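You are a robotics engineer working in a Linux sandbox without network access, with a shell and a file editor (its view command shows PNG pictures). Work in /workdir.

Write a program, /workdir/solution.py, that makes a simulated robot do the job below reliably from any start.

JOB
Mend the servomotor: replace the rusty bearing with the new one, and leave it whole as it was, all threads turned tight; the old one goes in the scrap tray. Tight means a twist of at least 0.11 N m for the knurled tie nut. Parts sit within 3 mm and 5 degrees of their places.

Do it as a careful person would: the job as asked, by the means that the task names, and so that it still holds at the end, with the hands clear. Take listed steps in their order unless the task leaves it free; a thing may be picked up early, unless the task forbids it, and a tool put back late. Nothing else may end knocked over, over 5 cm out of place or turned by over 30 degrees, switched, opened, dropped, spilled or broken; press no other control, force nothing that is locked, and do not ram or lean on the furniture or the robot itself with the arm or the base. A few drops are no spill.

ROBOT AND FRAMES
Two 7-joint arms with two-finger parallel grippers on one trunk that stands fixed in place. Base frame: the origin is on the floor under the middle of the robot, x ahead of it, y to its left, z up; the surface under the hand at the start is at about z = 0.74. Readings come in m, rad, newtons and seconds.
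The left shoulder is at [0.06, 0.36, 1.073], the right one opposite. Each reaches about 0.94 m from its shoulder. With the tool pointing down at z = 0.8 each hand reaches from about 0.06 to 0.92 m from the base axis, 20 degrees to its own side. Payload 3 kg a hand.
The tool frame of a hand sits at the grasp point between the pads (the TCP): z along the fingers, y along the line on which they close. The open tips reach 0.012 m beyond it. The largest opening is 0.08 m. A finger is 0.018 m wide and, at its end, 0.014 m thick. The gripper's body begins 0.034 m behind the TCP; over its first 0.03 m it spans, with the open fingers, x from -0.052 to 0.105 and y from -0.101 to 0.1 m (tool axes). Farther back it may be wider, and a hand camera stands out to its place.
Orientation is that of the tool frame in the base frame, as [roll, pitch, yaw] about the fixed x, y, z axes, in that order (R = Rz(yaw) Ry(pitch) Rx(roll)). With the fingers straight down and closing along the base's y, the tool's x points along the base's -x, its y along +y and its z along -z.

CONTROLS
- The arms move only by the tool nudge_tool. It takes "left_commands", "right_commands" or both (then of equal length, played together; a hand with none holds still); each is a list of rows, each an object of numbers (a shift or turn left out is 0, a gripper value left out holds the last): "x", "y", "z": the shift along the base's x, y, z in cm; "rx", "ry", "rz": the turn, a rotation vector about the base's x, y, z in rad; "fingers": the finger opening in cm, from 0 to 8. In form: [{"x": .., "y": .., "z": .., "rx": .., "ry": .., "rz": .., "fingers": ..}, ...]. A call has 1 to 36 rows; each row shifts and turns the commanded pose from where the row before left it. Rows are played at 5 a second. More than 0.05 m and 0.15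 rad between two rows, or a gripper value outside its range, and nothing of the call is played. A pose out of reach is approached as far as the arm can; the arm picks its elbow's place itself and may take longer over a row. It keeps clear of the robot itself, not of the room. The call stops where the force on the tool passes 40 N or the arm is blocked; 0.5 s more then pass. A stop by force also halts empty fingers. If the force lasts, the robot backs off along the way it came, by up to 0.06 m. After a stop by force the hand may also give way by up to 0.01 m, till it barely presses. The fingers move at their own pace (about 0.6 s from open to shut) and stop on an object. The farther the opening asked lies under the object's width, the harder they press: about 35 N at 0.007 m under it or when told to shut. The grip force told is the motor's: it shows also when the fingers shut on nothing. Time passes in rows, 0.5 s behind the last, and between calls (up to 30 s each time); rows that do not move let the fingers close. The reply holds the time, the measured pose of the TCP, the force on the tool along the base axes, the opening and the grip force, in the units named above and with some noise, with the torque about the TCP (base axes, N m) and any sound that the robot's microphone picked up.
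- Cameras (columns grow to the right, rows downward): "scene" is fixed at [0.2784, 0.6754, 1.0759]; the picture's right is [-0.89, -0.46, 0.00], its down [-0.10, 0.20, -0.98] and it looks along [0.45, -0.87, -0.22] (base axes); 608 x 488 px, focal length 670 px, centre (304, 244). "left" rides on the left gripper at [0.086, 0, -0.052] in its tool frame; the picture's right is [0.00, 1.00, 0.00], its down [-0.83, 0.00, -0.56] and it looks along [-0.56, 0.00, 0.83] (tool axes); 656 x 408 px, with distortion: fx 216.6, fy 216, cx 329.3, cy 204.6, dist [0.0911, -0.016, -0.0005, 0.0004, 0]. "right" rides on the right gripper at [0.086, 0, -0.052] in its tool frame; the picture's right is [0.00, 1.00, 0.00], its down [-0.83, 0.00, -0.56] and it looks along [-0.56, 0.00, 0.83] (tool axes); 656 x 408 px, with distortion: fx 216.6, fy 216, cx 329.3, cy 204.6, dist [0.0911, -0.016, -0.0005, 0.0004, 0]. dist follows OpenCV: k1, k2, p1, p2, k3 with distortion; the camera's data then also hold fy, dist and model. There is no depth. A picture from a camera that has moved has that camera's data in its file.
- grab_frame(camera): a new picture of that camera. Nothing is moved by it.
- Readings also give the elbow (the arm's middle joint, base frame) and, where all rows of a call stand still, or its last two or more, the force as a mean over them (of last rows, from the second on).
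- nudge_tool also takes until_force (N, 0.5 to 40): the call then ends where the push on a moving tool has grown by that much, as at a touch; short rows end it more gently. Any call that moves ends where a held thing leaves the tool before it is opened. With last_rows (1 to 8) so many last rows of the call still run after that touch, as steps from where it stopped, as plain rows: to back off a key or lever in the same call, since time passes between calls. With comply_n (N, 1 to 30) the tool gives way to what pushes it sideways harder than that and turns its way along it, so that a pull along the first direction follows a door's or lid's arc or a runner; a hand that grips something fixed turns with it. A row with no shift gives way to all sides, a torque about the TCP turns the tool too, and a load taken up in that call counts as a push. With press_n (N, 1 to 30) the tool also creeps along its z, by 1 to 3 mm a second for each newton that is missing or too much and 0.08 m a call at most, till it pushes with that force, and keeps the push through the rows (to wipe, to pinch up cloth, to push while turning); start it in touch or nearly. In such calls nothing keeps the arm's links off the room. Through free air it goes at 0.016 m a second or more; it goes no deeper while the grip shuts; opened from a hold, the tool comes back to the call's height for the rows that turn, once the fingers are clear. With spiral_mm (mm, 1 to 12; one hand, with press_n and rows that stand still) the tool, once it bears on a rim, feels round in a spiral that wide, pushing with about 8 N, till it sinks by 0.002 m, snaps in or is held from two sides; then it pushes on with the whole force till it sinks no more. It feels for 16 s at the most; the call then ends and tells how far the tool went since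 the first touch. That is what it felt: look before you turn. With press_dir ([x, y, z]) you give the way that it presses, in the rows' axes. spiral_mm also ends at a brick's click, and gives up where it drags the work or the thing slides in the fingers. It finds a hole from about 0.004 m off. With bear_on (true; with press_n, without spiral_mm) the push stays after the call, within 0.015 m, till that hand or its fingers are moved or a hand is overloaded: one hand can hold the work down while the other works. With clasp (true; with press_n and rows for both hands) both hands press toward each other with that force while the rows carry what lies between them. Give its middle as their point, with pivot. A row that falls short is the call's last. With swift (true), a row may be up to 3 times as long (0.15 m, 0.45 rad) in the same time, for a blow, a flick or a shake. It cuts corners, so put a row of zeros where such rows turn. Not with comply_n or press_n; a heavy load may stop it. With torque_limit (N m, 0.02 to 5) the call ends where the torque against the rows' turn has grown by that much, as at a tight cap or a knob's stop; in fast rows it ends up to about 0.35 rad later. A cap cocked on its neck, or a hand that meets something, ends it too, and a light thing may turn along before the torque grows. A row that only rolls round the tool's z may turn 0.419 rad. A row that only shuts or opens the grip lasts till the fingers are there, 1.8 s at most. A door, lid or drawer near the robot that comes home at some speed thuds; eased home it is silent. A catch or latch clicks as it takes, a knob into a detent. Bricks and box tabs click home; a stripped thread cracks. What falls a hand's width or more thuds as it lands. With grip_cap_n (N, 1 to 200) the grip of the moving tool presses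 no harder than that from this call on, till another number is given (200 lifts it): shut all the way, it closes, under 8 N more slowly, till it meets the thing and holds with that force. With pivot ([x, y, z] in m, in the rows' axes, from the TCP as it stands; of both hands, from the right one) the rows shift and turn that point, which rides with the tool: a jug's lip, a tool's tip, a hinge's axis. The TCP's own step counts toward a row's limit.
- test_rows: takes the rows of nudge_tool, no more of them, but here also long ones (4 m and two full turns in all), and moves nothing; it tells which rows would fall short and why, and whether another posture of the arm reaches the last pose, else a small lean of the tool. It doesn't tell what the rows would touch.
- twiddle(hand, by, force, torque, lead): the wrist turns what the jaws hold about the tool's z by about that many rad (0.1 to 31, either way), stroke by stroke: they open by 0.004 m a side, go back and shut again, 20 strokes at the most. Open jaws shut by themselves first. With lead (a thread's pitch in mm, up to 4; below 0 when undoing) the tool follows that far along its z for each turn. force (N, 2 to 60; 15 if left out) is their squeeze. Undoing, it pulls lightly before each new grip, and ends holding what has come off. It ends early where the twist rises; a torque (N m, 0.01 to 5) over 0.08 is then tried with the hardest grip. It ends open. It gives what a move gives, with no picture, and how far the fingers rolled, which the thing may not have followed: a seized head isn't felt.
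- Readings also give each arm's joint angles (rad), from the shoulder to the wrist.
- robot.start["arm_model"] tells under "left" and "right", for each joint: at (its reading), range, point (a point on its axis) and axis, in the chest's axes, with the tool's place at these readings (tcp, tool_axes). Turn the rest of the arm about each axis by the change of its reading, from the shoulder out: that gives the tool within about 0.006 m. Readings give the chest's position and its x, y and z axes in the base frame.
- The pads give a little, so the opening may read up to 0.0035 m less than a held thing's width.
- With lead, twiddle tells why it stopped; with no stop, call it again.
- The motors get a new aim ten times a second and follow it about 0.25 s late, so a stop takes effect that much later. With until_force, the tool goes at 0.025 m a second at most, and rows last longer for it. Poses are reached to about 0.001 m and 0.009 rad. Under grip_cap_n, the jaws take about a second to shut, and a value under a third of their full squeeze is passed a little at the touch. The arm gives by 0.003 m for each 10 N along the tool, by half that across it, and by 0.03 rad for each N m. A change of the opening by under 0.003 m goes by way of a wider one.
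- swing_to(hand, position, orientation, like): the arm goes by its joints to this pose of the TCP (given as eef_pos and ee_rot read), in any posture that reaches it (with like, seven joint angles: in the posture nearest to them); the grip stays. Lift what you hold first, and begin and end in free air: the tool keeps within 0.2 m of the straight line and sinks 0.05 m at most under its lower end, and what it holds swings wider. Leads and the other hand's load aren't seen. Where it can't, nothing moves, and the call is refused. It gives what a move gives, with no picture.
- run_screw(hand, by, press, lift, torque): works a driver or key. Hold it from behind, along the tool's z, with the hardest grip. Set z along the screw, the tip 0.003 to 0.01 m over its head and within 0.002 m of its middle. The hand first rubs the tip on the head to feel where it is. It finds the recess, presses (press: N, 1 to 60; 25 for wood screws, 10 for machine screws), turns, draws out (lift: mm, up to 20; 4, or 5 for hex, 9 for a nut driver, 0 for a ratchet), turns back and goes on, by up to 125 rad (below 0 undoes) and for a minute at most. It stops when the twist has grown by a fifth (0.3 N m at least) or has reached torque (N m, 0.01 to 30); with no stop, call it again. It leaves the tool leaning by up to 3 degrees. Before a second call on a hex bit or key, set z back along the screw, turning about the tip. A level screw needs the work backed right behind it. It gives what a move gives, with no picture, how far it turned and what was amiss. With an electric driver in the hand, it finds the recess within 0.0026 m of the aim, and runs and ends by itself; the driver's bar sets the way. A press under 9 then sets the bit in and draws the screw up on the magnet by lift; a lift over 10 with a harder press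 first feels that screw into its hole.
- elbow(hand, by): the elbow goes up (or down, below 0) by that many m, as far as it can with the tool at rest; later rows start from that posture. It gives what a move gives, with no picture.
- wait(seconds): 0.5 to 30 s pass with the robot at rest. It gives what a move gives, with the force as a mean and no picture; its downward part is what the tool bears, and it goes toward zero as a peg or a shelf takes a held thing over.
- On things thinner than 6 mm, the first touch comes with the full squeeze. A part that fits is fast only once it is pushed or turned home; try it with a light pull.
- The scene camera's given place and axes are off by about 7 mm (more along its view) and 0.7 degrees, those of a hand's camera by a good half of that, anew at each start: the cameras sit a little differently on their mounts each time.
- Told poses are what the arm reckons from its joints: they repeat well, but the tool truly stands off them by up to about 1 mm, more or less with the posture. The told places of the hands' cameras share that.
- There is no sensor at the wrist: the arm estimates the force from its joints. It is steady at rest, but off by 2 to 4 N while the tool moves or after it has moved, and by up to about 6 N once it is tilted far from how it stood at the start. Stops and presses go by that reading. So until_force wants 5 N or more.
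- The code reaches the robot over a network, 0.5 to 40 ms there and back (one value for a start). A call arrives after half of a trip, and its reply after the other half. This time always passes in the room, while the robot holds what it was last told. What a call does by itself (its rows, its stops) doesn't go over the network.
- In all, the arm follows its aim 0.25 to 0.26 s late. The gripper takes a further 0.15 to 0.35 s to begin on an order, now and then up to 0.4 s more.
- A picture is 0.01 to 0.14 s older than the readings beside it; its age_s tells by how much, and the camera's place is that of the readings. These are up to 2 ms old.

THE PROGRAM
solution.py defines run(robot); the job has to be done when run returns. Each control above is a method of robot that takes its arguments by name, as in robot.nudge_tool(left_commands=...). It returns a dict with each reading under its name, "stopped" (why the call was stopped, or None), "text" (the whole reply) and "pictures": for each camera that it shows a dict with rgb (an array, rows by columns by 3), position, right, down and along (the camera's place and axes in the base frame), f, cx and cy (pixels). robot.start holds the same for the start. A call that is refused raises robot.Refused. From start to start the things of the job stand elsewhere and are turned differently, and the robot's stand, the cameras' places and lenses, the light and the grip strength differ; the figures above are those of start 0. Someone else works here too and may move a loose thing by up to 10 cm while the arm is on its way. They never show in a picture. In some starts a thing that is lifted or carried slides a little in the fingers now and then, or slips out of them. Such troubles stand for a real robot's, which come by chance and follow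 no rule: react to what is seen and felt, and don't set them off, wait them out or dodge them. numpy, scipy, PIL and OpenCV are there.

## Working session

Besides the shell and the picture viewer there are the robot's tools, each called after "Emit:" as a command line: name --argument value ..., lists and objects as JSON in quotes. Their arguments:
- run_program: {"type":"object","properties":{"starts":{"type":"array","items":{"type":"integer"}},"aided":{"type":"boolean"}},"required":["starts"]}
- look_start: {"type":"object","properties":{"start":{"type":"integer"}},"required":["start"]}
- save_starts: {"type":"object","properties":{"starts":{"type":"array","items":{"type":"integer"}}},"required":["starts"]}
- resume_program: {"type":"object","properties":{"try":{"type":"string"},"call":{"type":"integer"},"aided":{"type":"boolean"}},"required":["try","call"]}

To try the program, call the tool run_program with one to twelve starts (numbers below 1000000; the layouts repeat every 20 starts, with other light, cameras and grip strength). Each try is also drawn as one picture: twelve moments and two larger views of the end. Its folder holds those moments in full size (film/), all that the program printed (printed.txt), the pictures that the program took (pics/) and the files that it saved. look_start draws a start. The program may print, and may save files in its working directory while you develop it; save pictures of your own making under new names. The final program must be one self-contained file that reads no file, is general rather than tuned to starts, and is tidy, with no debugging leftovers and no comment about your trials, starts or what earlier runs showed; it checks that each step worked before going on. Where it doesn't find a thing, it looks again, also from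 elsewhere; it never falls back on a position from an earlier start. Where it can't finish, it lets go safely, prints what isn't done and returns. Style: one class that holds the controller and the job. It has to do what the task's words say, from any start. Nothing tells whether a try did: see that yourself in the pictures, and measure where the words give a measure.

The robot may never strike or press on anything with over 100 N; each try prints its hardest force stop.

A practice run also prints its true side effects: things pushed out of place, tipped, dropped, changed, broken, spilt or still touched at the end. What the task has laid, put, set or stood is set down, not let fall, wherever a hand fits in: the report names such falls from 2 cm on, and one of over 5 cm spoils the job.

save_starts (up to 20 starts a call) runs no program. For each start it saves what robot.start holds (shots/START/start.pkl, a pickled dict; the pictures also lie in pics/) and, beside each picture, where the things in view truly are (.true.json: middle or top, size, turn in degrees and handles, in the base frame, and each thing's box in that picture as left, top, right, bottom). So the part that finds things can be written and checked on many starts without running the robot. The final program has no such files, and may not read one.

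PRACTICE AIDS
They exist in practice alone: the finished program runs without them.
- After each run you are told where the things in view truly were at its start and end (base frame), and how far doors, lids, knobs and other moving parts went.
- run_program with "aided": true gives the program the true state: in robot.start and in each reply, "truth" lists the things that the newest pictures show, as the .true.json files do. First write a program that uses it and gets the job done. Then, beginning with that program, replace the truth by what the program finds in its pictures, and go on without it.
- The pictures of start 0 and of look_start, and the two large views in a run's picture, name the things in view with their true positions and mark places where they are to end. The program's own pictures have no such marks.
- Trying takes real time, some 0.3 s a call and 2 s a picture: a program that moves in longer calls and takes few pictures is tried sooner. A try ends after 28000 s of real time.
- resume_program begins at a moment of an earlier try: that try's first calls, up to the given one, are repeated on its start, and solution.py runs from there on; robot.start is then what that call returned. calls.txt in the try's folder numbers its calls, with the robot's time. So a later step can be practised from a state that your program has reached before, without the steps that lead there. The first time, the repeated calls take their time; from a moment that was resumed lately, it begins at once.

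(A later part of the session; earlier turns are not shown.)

View /tmp/m_scene_0.png

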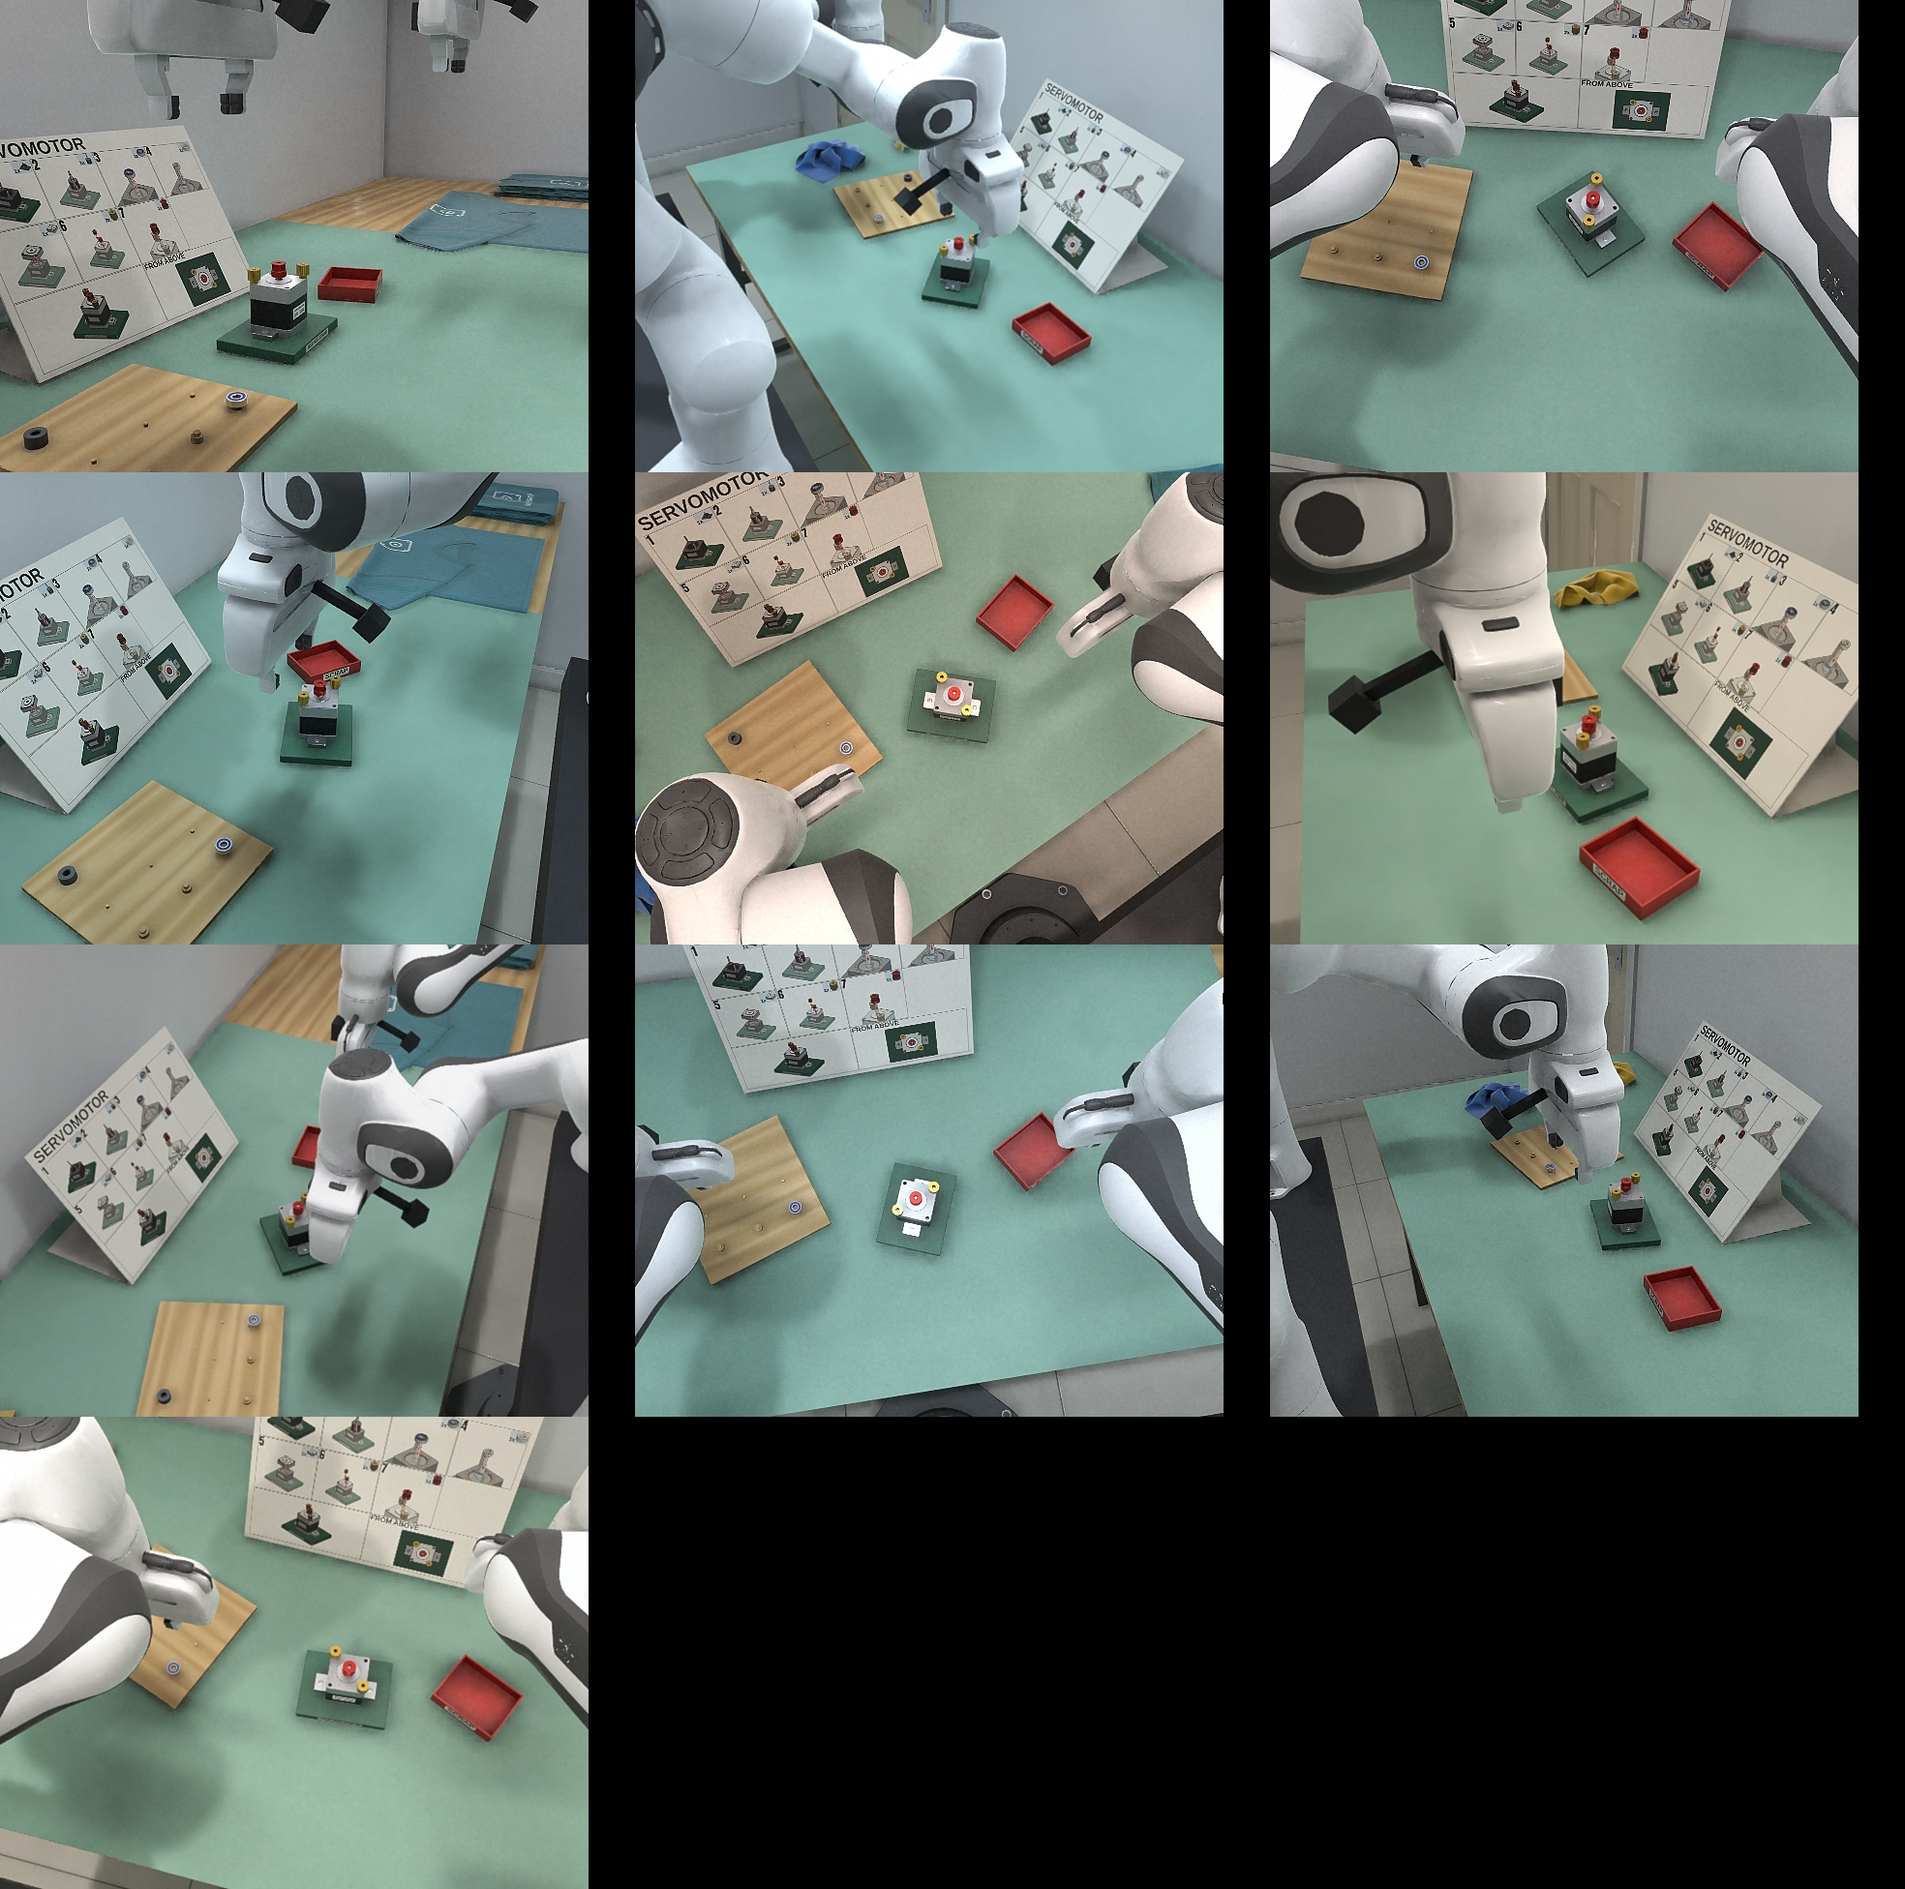

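View /tmp/m_left_0.png

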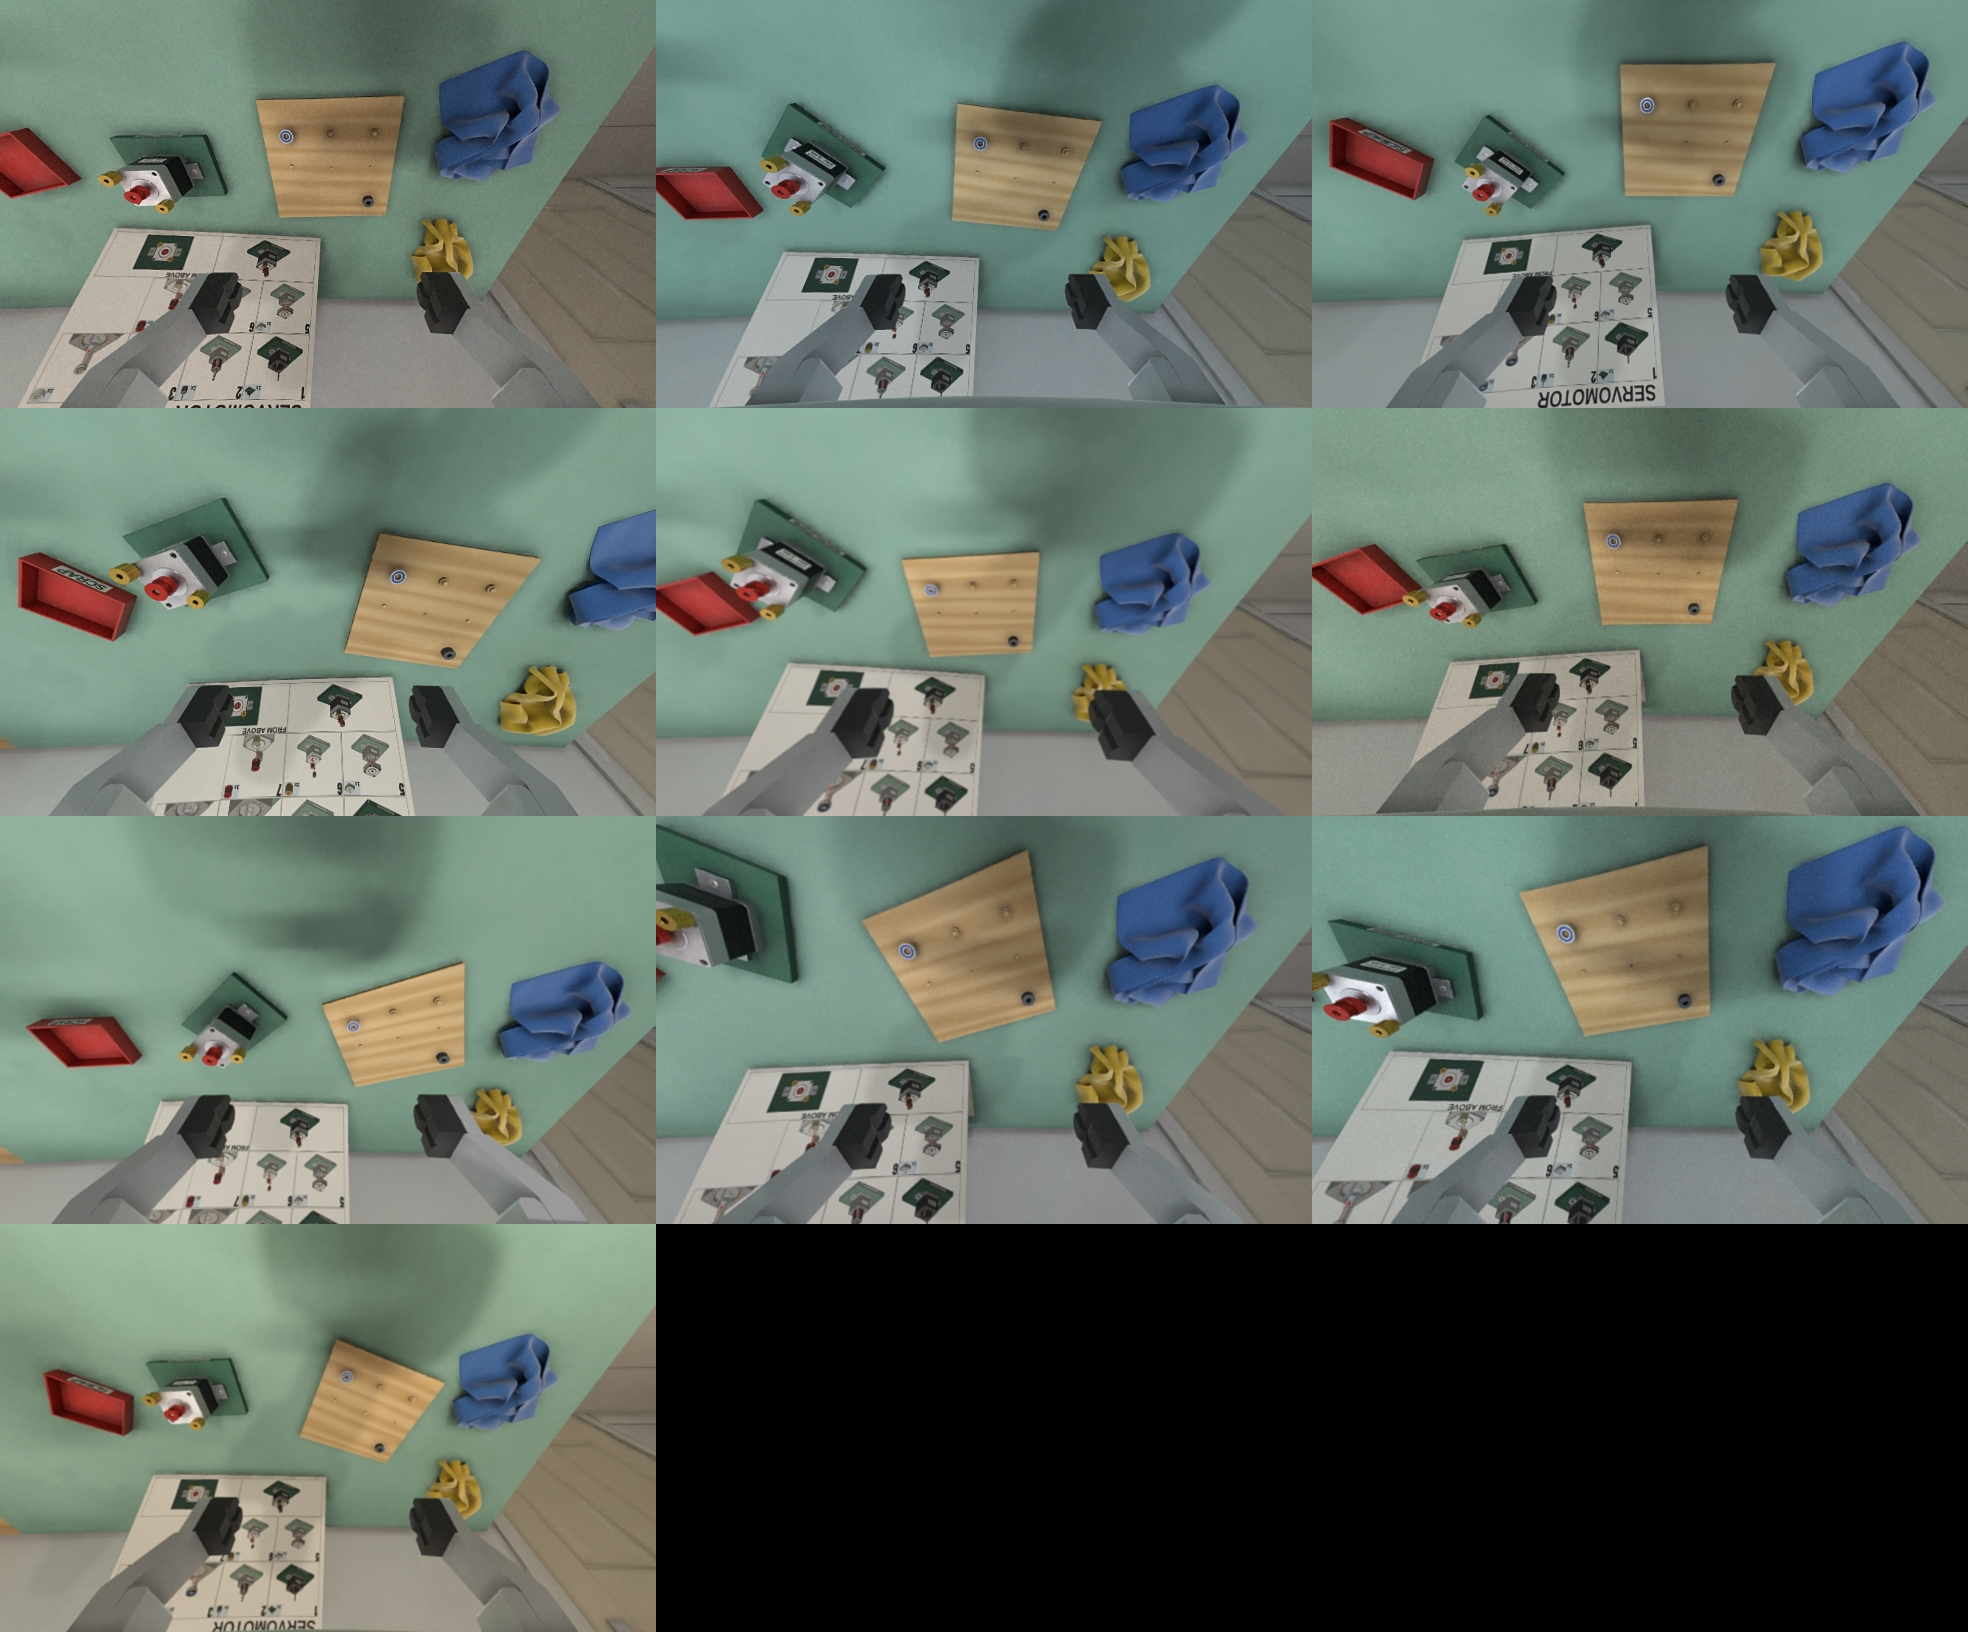

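```bash
cd /workdir; mkdir -p dev; cat > dev/base.py <<'EOF'
import numpy as np, cv2, pickle, math
from scipy.spatial.transform import Rotation as Rot

def R_of(rpy): return Rot.from_euler('xyz', rpy).as_matrix()
def down(yaw=0.0, pitch=0.0):
    # tool straight down, turned by yaw about base z, leaning about its own y
    return Rot.from_euler('z', yaw).as_matrix() @ np.diag([-1.,1,-1]) @ Rot.from_euler('y', pitch).as_matrix()

class Dev:
    def __init__(s, robot):
        s.r=robot; s.last=robot.start; s.log=[]
    def call(s, name, show=True, **k):
        s.last=getattr(s.r,name)(**k)
        if show: print('>>',name,{a:b for a,b in k.items() if 'commands' not in a}); s.brief()
        return s.last
    def brief(s):
        t=s.last['text']
        print('   ', ' | '.join(l for l in t.split('\n') if not any(w in l for w in ('chest','elbow:'))  and not l.startswith(getattr(s,'mute','zzz'))))
    def pose(s,h): return np.array(s.last[h+'_eef_pos']), R_of(s.last[h+'_ee_rot'])
    def move(s,h,p=None,R=None,f=None,step=0.04,show=False,**k):
        p0,R0=s.pose(h)
        d=np.zeros(3) if p is None else np.array(p)-p0
        rv=np.zeros(3) if R is None else Rot.from_matrix(R@R0.T).as_rotvec()
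        n=max(1,int(np.ceil(max(np.linalg.norm(d)/step,np.linalg.norm(rv)/0.14))))
        row=dict(x=d[0]*100/n,y=d[1]*100/n,z=d[2]*100/n,rx=rv[0]/n,ry=rv[1]/n,rz=rv[2]/n)
        if f is not None: row['fingers']=f*100
        while n>0:
            s.call('nudge_tool',show=show,**{h+'_commands':[row]*min(n,36)},**k); n-=36
            if s.last['stopped']: print('stopped',s.last['stopped']); break
        return s.last
    def snap(s,cam,name):
        r=s.r.grab_frame(camera=cam)
        p=r['pictures'][cam]
        s.log.append(name)
        pickle.dump(dict(pic=p,read={k:v for k,v in s.last.items() if k!='pictures'},truth=r.get('truth')),open(name+'.pkl','wb'))
        return p
    def thing(s,name):
        return [t for t in s.r.start['truth'] if t['name']==name and 'centre' in t]
EOF
cat > dev/e1.py <<'EOF'
def run(robot):
    d=Dev(robot); d.mute='right'
    print(robot.start['truth'])
    m=np.array(d.thing('belt pulley')[0]['centre'])
    b=np.array(d.thing('motor parts board')[0]['centre'])
    nb=np.array(d.thing('new bearing')[0]['centre'])
    d.move('right',[0.45,-0.4,1.05],show=True)
    print(d.last.keys(), d.last['pictures'].keys())
    d.move('left',[0.7,0.05,1.0],down(0,-0.5),show=True)
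    d.snap('left','leaf1')
    d.move('left',[0.76,0.05,0.92],down(0,-0.5),show=True)
    d.snap('left','leaf2')
    d.move('left',[m[0],m[1],0.95],down(0),show=True)
    d.snap('left','m0')
    d.move('left',[m[0],m[1],0.875],down(0),show=True)
    d.snap('left','m1')
    d.move('left',[m[0]+0.07,m[1],0.875],down(0),show=True)
    d.snap('left','m2')
    d.move('left',[m[0]+0.0,m[1],0.92],down(0),show=True)
    d.move('left',[b[0]+0.03,b[1],0.87],down(0),show=True)
    d.snap('left','b0')
    d.move('left',[nb[0],nb[1]+0.03,0.79],down(0),show=True)
    d.snap('left','b1')
    d.move('left',[b[0]+0.06,b[1]+0.06,0.79],down(0),show=True)
    d.snap('left','b2')
    d.move('left',[b[0]+0.06,b[1]+0.06,0.9],down(0),show=True)
EOF
cat dev/base.py dev/e1.py > solution.py
```

```text
(no output)
```

Emit:
run_program --starts '[3]' --aided true

```text
start 3: the program ran to its end; ended at 15 s after 19 calls; force stops 0; side effects: none; picture: runs/002_start3/film.png
truly, at the start (base frame, m): motor service stand middle [0.528, -0.06, 0.785], turned -71.0 degrees; new bearing middle [0.548, 0.21, 0.758], turned -100.0 degrees; motor front cap middle [0.528, -0.06, 0.813], turned -71.0 degrees; knurled tie nut middle [0.543, -0.03, 0.831], turned -71.0 degrees; knurled tie nut middle [0.514, -0.09, 0.831], turned -71.0 degrees; belt pulley middle [0.528, -0.06, 0.837], turned -71.0 degrees; scrap tray top [0.596, -0.253, 0.744], turned -127.0 degrees; motor parts board middle [0.62, 0.268, 0.75], turned -100.0 degrees; scrap tray middle [0.596, -0.253, 0.752], turned -127.0 degrees; servomotor leaflet middle [0.884, 0.036, 0.873], turned -87.0 degrees
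truly, at the end (base frame, m): motor service stand middle [0.528, -0.06, 0.785], turned -71.0 degrees; new bearing middle [0.548, 0.21, 0.758], turned -100.0 degrees; motor front cap middle [0.528, -0.06, 0.813], turned -71.0 degrees; knurled tie nut middle [0.543, -0.03, 0.831], turned -71.0 degrees; knurled tie nut middle [0.514, -0.09, 0.831], turned -71.0 degrees; belt pulley middle [0.528, -0.06, 0.837], turned -71.0 degrees; scrap tray top [0.596, -0.253, 0.744], turned -127.0 degrees; motor parts board middle [0.62, 0.268, 0.75], turned -100.0 degrees; yellow duster middle [0.838, 0.543, 0.754], its own corners [[0.74, 0.475, 0.754], [0.746, 0.545, 0.745], [0.947, 0.579, 0.741], [0.85, 0.478, 0.742]], 34% lying open; servomotor leaflet middle [0.884, 0.036, 0.873], turned -87.0 degrees; scrap tray middle [0.596, -0.253, 0.752], turned -127.0 degrees
    time: 7.2 | left_eef_pos: [0.5275, -0.0601, 0.8744] | left_ee_rot: [-3.14, -0.005, 3.14] | left_force: [0.2, -0.8, 1.2] | left_moment: [0.12, -0.06, 0.04] | left_grip_width: 0.08 | left_grasp_force: 0.1 | left_joint angles: [0.504, 0.51, 0.241, 1.909, -0.164, 0.745, 0.836] | left joints allow a turn about the tool's z of: [4.887, -1.92]
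>> nudge_tool {}
    time: 8.2 | left_eef_pos: [0.598, -0.0604, 0.8748] | left_ee_rot: [-3.14, -0.008, 3.14] | left_force: [-0.6, -1.9, 1.1] | left_moment: [-0.03, -0.03, -0.1] | left_grip_width: 0.08 | left_grasp_force: 0.0 | left_joint angles: [0.476, 0.654, 0.216, 1.656, -0.166, 0.855, 0.757] | left joints allow a turn about the tool's z of: [4.887, -1.92]
>> nudge_tool {}
    time: 9.3 | left_eef_pos: [0.528, -0.0593, 0.9204] | left_ee_rot: [3.14, 0.003, -3.14] | left_force: [1.0, 0.3, 0.7] | left_moment: [-0.1, 0.11, -0.07] | left_grip_width: 0.08 | left_grasp_force: 0.1 | left_joint angles: [0.501, 0.428, 0.248, 1.906, -0.143, 0.824, 0.827] | left joints allow a turn about the tool's z of: [4.887, -1.396]
>> nudge_tool {}
    time: 11.6 | left_eef_pos: [0.6505, 0.2679, 0.87] | left_ee_rot: [3.141, 0.0, 3.14] | left_force: [0.0, -0.5, 1.5] | left_moment: [0.06, 0.04, -0.05] | left_grip_width: 0.08 | left_grasp_force: 0.1 | left_joint angles: [0.056, 0.431, 0.099, 2.042, -0.066, 0.674, 0.197] | left joints allow a turn about the tool's z of: [4.363, -2.443]
>> nudge_tool {}
    time: 12.9 | left_eef_pos: [0.5479, 0.2397, 0.7904] | left_ee_rot: [3.14, 0.003, -3.14] | left_force: [0.8, -1.4, 1.0] | left_moment: [0.09, -0.08, 0.1] | left_grip_width: 0.08 | left_grasp_force: 0.0 | left_joint angles: [0.141, 0.419, 0.086, 2.368, -0.11, 0.354, 0.323] | left joints allow a turn about the tool's z of: [4.712, -2.618]
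>> nudge_tool {}
    time: 14.2 | left_eef_pos: [0.6801, 0.3279, 0.7893] | left_ee_rot: [3.141, -0.004, 3.141] | left_force: [-0.2, -1.1, 1.3] | left_moment: [0.2, -0.05, 0.04] | left_grip_width: 0.08 | left_grasp_force: 0.2 | left_joint angles: [-0.023, 0.651, 0.073, 1.92, -0.08, 0.578, 0.103] | left joints allow a turn about the tool's z of: [4.363, -2.618]
>> nudge_tool {}
    time: 15.4 | left_eef_pos: [0.6797, 0.3284, 0.9] | left_ee_rot: [3.14, 0.002, 3.141] | left_force: [1.4, -1.6, 0.5] | left_moment: [0.13, 0.02, 0.13] | left_grip_width: 0.08 | left_grasp_force: 0.0 | left_joint angles: [-0.033, 0.429, 0.089, 1.946, -0.056, 0.766, 0.089] | left joints allow a turn about the tool's z of: [4.189, -2.618]
```

```bash
cd /workdir; ls runs/002_start3 runs/002_start3/*/ | head -120; head -c 5000 runs/002_start3/printed.txt; cat runs/002_start3/calls.txt | cut -c1-200 | head -8
```

```text
runs/002_start3:
b0.pkl
b1.pkl
b2.pkl
calls.txt
film
film.png
leaf1.pkl
leaf2.pkl
m0.pkl
m1.pkl
m2.pkl
pics
printed.txt
solution.py

runs/002_start3/film/:
00_0s.png
01_0s.png
02_6s.png
03_6s.png
04_6s.png
05_6s.png
06_12s.png
07_12s.png
08_12s.png
09_12s.png
10_15s.png
11_15s.png

runs/002_start3/pics/:
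000_left.json
000_left.png
000_right.json
000_right.png
000_scene.json
000_scene.png
003_left.json
003_left.png
005_left.json
005_left.png
008_left.json
008_left.png
010_left.json
010_left.png
012_left.json
012_left.png
016_left.json
016_left.png
018_left.json
018_left.png
020_left.json
020_left.png
[{'name': 'motor service stand', 'centre': [0.528, -0.06, 0.785], 'size': [0.14, 0.11, 0.09], 'yaw': -71.0, 'tilt': 0, 'foot_top_z': [0.74, 0.83]}, {'name': 'new bearing', 'centre': [0.548, 0.21, 0.758], 'size': [0.022, 0.022, 0.007], 'yaw': -100.0, 'tilt': 0, 'foot_top_z': [0.755, 0.762]}, {'name': 'motor front cap', 'centre': [0.528, -0.06, 0.813], 'size': [0.058, 0.058, 0.022], 'yaw': -71.0, 'tilt': 0, 'foot_top_z': [0.802, 0.823]}, {'name': 'knurled tie nut', 'centre': [0.543, -0.03, 0.831], 'size': [0.017, 0.017, 0.019], 'yaw': -71.0, 'tilt': 0, 'foot_top_z': [0.822, 0.841]}, {'name': 'knurled tie nut', 'centre': [0.514, -0.09, 0.831], 'size': [0.017, 0.017, 0.019], 'yaw': -71.0, 'tilt': 0, 'foot_top_z': [0.822, 0.841]}, {'name': 'belt pulley', 'centre': [0.528, -0.06, 0.837], 'size': [0.02, 0.02, 0.018], 'yaw': -71.0, 'tilt': 0, 'foot_top_z': [0.828, 0.846]}, {'name': 'scrap tray', 'top': [0.596, -0.253, 0.744], 'size': [0.1, 0.08], 'yaw': -127.0}, {'name': 'motor parts board', 'centre': [0.62, 0.268, 0.75], 'size': [0.22, 0.22, 0.021], 'yaw': -100.0, 'tilt': 0, 'foot_top_z': [0.74, 0.761]}, {'name': 'scrap tray', 'centre': [0.596, -0.253, 0.752], 'size': [0.11, 0.09, 0.024], 'yaw': -127.0, 'tilt': 0, 'foot_top_z': [0.74, 0.764]}, {'name': 'servomotor leaflet', 'centre': [0.884, 0.036, 0.873], 'size': [0.42, 0.193, 0.265], 'yaw': -87.0, 'tilt': 0, 'foot_top_z': [0.74, 1.005]}]
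>> nudge_tool {}
    time: 1.4 | left_eef_pos: [0.5036, 0.1104, 0.9963] | left_ee_rot: [-3.142, 0.002, 3.14] | left_force: [0.3, -1.0, 0.1] | left_moment: [0.1, 0.02, 0.06] | left_grip_width: 0.08 | left_grasp_force: 0.2 | left_joint angles: [0.375, -0.021, 0.138, 2.3, 0.002, 0.86, 0.51]
dict_keys(['stopped', 'text', 'time', 'left_eef_pos', 'left_ee_rot', 'left_force', 'left_moment', 'left_grip_width', 'left_grasp_force', 'left_joint angles', 'left_elbow', 'right_eef_pos', 'right_ee_rot', 'right_force', 'right_moment', 'right_grip_width', 'right_grasp_force', 'right_joint angles', 'right_elbow', "right joints allow a turn about the tool's z of", 'chest position', 'chest axes', 'truth', 'pictures']) dict_keys([])
>> nudge_tool {}
    time: 3.1 | left_eef_pos: [0.6994, 0.0491, 0.9997] | left_ee_rot: [3.136, 0.496, 3.136] | left_force: [-0.9, -0.4, 1.3] | left_moment: [-0.17, -0.16, -0.01] | left_grip_width: 0.08 | left_grasp_force: 0.1 | left_joint angles: [0.452, 0.396, 0.014, 1.857, -0.487, 0.487, 0.845] | left joints allow a turn about the tool's z of: [4.712, -2.094]
>> nudge_tool {}
    time: 4.3 | left_eef_pos: [0.7607, 0.0503, 0.9197] | left_ee_rot: [-3.136, 0.499, -3.135] | left_force: [-0.9, -1.6, 2.3] | left_moment: [0.08, 0.01, 0.18] | left_grip_width: 0.08 | left_grasp_force: 0.1 | left_joint angles: [0.426, 0.67, -0.009, 1.635, -0.483, 0.415, 0.829] | left joints allow a turn about the tool's z of: [4.712, -2.094]
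>> nudge_tool {}
    time: 6.3 | left_eef_pos: [0.5288, -0.0598, 0.9504] | left_ee_rot: [3.141, 0.014, -3.142] | left_force: [0.4, -0.6, 0.7] | left_moment: [0.07, 0.04, -0.01] | left_grip_width: 0.08 | left_grasp_force: 0.1 | left_joint angles: [0.49, 0.38, 0.262, 1.892, -0.136, 0.874, 0.82] | left joints allow a turn about the tool's z of: [4.887, -1.396]
>> nudge_tool {}
    time: 7.2 | left_eef_pos: [0.5275, -0.0601, 0.8744] | left_ee_rot: [-3.14, -0.005, 3.14] | left_force: [0.2, -0.8, 1.2] | left_moment: [0.12, -0.06, 0.04] | left_grip_width: 0.08 | left_grasp_force: 0.1 | left_joint angles: [0.504, 0.51, 0.241, 1.909, -0.164, 0.745, 0.836] | left joints allow a turn about the tool's z of: [4.887, -1.92]
>> nudge_tool {}
    time: 8.2 | left_eef_pos: [0.598, -0.0604, 0.8748] | left_ee_rot: [-3.14, -0.008, 3.14] | left_force: [-0.6, -1.9, 1.1] | left_moment: [-0.03, -0.03, -0.1] | left_grip_width: 0.08 | left_grasp_force: 0.0 | left_joint angles: [0.476, 0.654, 0.216, 1.656, -0.166, 0.855, 0.757] | left joints allow a turn about the tool's z of: [4.887, -1.92]
>> nudge_tool {}
    time: 9.3 | left_eef_pos: [0.528, -0.0593, 0.9204] | left_ee_rot: [3.14, 0.003, -3.14] | left_force: [1.0, 0.3, 0.7] | left_moment: [-0.1, 0.11, -0.07] | left_grip_width: 0.08 | left_grasp_force: 0.1 | left_joint angles: [0.501, 0.428, 0.248, 1.906, -0.143, 0.824, 0.827] | left joints allow a turn about the tool's z of: [4.887, -1.396]
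>> nudge_tool {}
    time: 11.6 | left_eef_pos: [0.6505, 0.2679, 0.87] | left_ee_rot: [3.141, 0.0, 3.14] | left_force: [0.0, -0.5, 1.5] | left_moment: [0.06, 0.04, -0.05] | left_grip_width: 0.08 | left_grasp_force: 0.1 | left_joint angles: [0.056, 0.431, 0.099, 2.042, -0.066, 0.674, 0.197] | left joints allow a turn about the tool's z of: [4.363, -2.443]
>> nudge_tool {}
    time: 12.9 | left_eef_pos: [0.5479, 0.2397, 0.7904] | left_ee_rot: [3.14, 0.003, -3.14] | left_force: [0.8, -1.4, 1.0] | left_moment: [0.09, -0.08, 0.1] | left_grip_width: 0.08 | left_grasp_force: 0.0 | left_joint angles: [0.141, 0.419, 0.086, 2.368, -0.11, 0.354, 0.323] | left joints allow a turn about the tool's z of: [4.71 1.4 s nudge_tool
2 3.1 s nudge_tool
3 3.1 s grab_frame
4 4.3 s nudge_tool
5 4.3 s grab_frame
6 6.3 s nudge_tool
7 6.3 s grab_frame
8 7.2 s nudge_tool
```

```bash
cd /workdir; cat > dev/mont.py <<'EOF'
import sys,pickle,cv2,numpy as np
# usage: mont.py out cols scale crop(x0,y0,x1,y1|-) files...
out,cols,scale,crop=sys.argv[1],int(sys.argv[2]),float(sys.argv[3]),sys.argv[4]
ims=[]
for f in sys.argv[5:]:
    im=pickle.load(open(f,'rb'))['pic']['rgb'][:,:,::-1] if f.endswith('pkl') else cv2.imread(f)
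    if crop!='-':
        x0,y0,x1,y1=map(int,crop.split(',')); im=im[y0:y1,x0:x1]
    im=cv2.resize(np.ascontiguousarray(im),None,fx=scale,fy=scale,interpolation=cv2.INTER_CUBIC if scale>=1 else cv2.INTER_AREA)
    cv2.putText(im,'/'.join(f.split('/')[-2:])[-28:],(3,12),0,0.4,(0,255,255),1)
    ims.append(im)
h=max(i.shape[0] for i in ims); w=max(i.shape[1] for i in ims)
rows=(len(ims)+cols-1)//cols
M=np.zeros((rows*h,cols*w,3),np.uint8)
for k,i in enumerate(ims): M[(k//cols)*h:(k//cols)*h+i.shape[0],(k%cols)*w:(k%cols)*w+i.shape[1]]=i
cv2.imwrite(out,M)
EOF
cd runs/002_start3; python3 -c "
import pickle,cv2
im=pickle.load(open('leaf1.pkl','rb'))['pic']['rgb'][::-1,::-1,::-1]
cv2.imwrite('/tmp/a.png',cv2.resize(im,None,fx=2,fy=2,interpolation=cv2.INTER_CUBIC))
"; python3 ../../dev/mont.py /tmp/b.png 2 1.2 - m1.pkl m2.pkl b0.pkl b1.pkl b2.pkl m0.pkl
```

```text
(no output)
```

View /tmp/a.png

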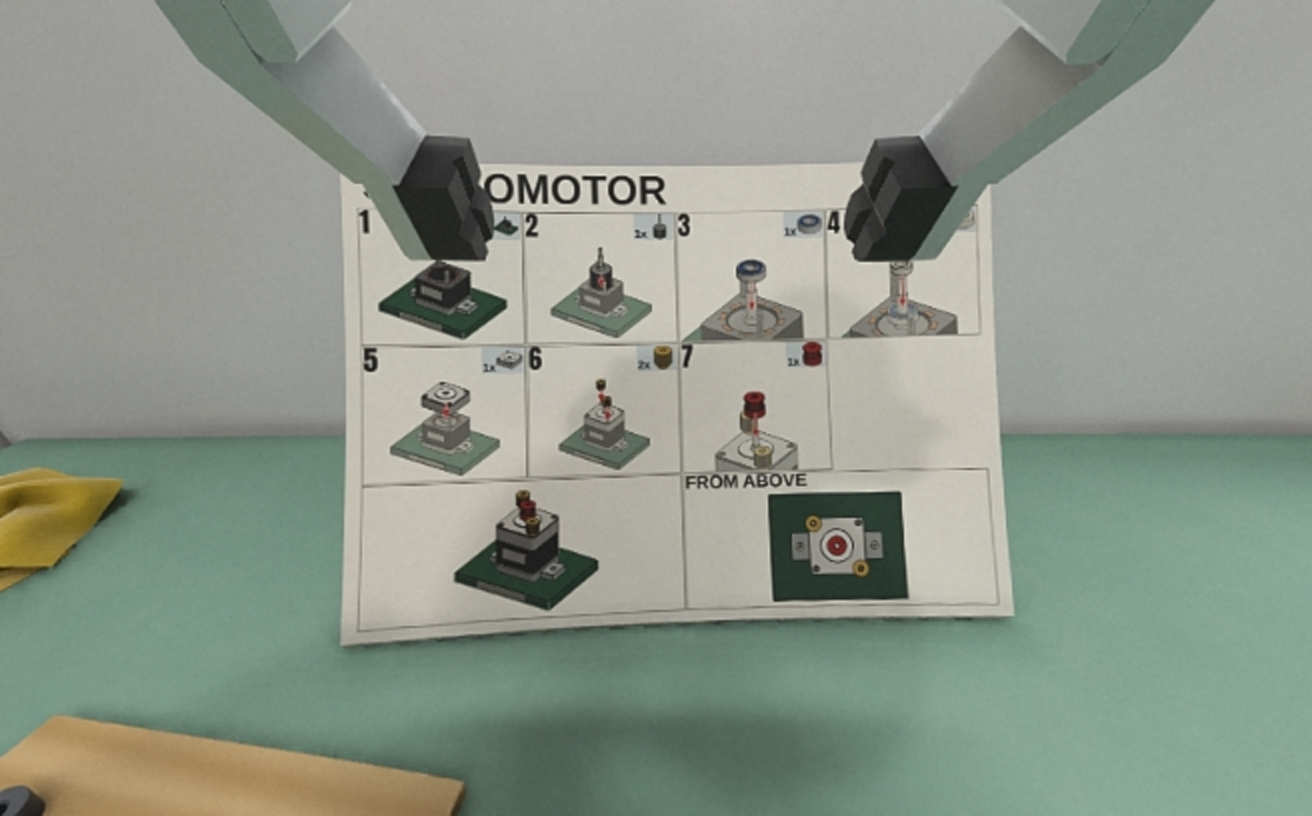

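View /tmp/b.png

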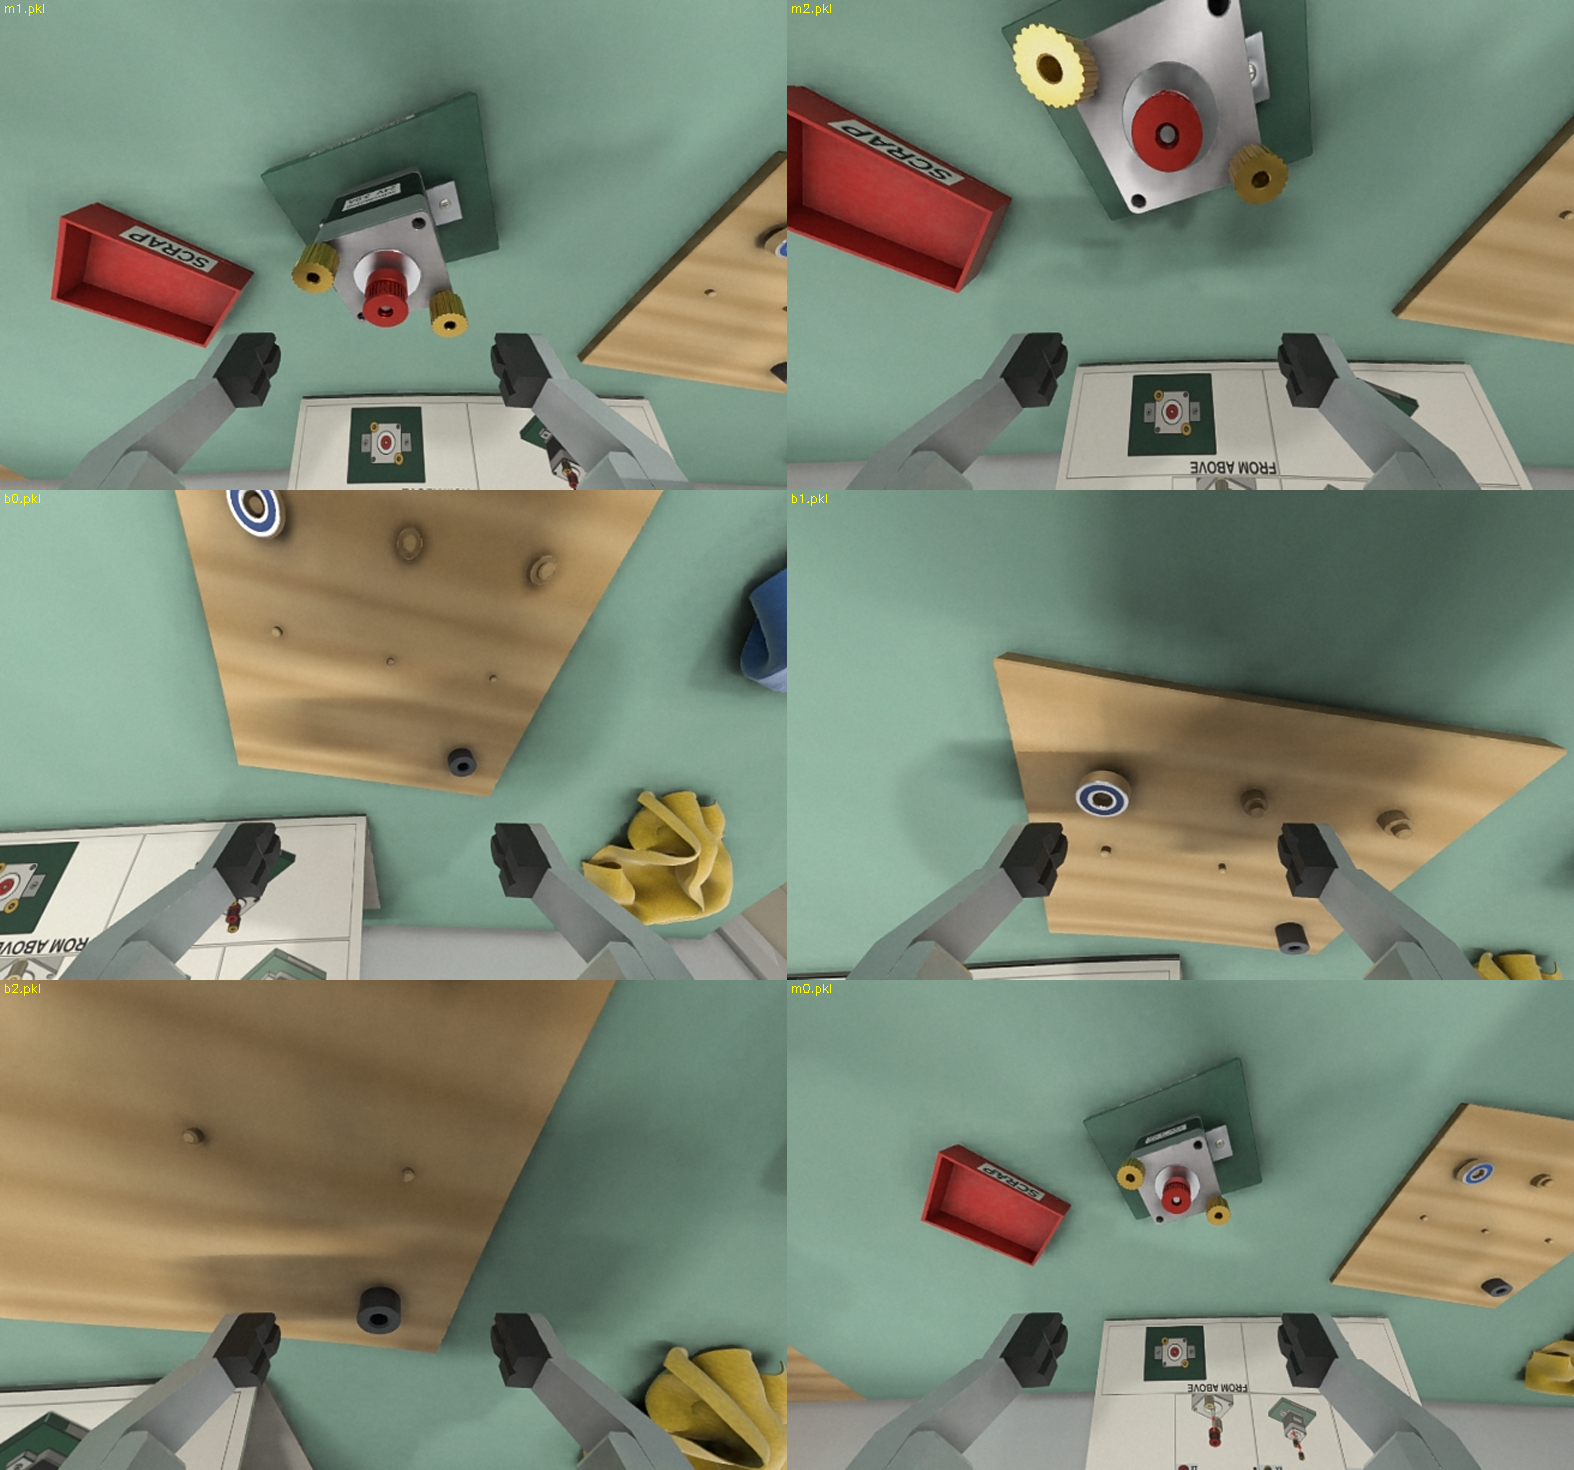

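```bash
cd /workdir/runs/002_start3; python3 -c "
import pickle,cv2,numpy as np
im=pickle.load(open('leaf2.pkl','rb'))['pic']['rgb'][::-1,::-1,::-1]
a=cv2.resize(im[:260,130:560],None,fx=3,fy=3,interpolation=cv2.INTER_CUBIC)
im=cv2.imread('/workdir/shots/0/pics/000_scene.png')[125:300,0:260]
b=cv2.resize(im,None,fx=4,fy=4,interpolation=cv2.INTER_CUBIC)
M=np.zeros((780+700,1290,3),np.uint8); M[:780]=a; M[780:,:1040]=b
cv2.imwrite('/tmp/a.png',M)
"
```

```text
(no output)
```

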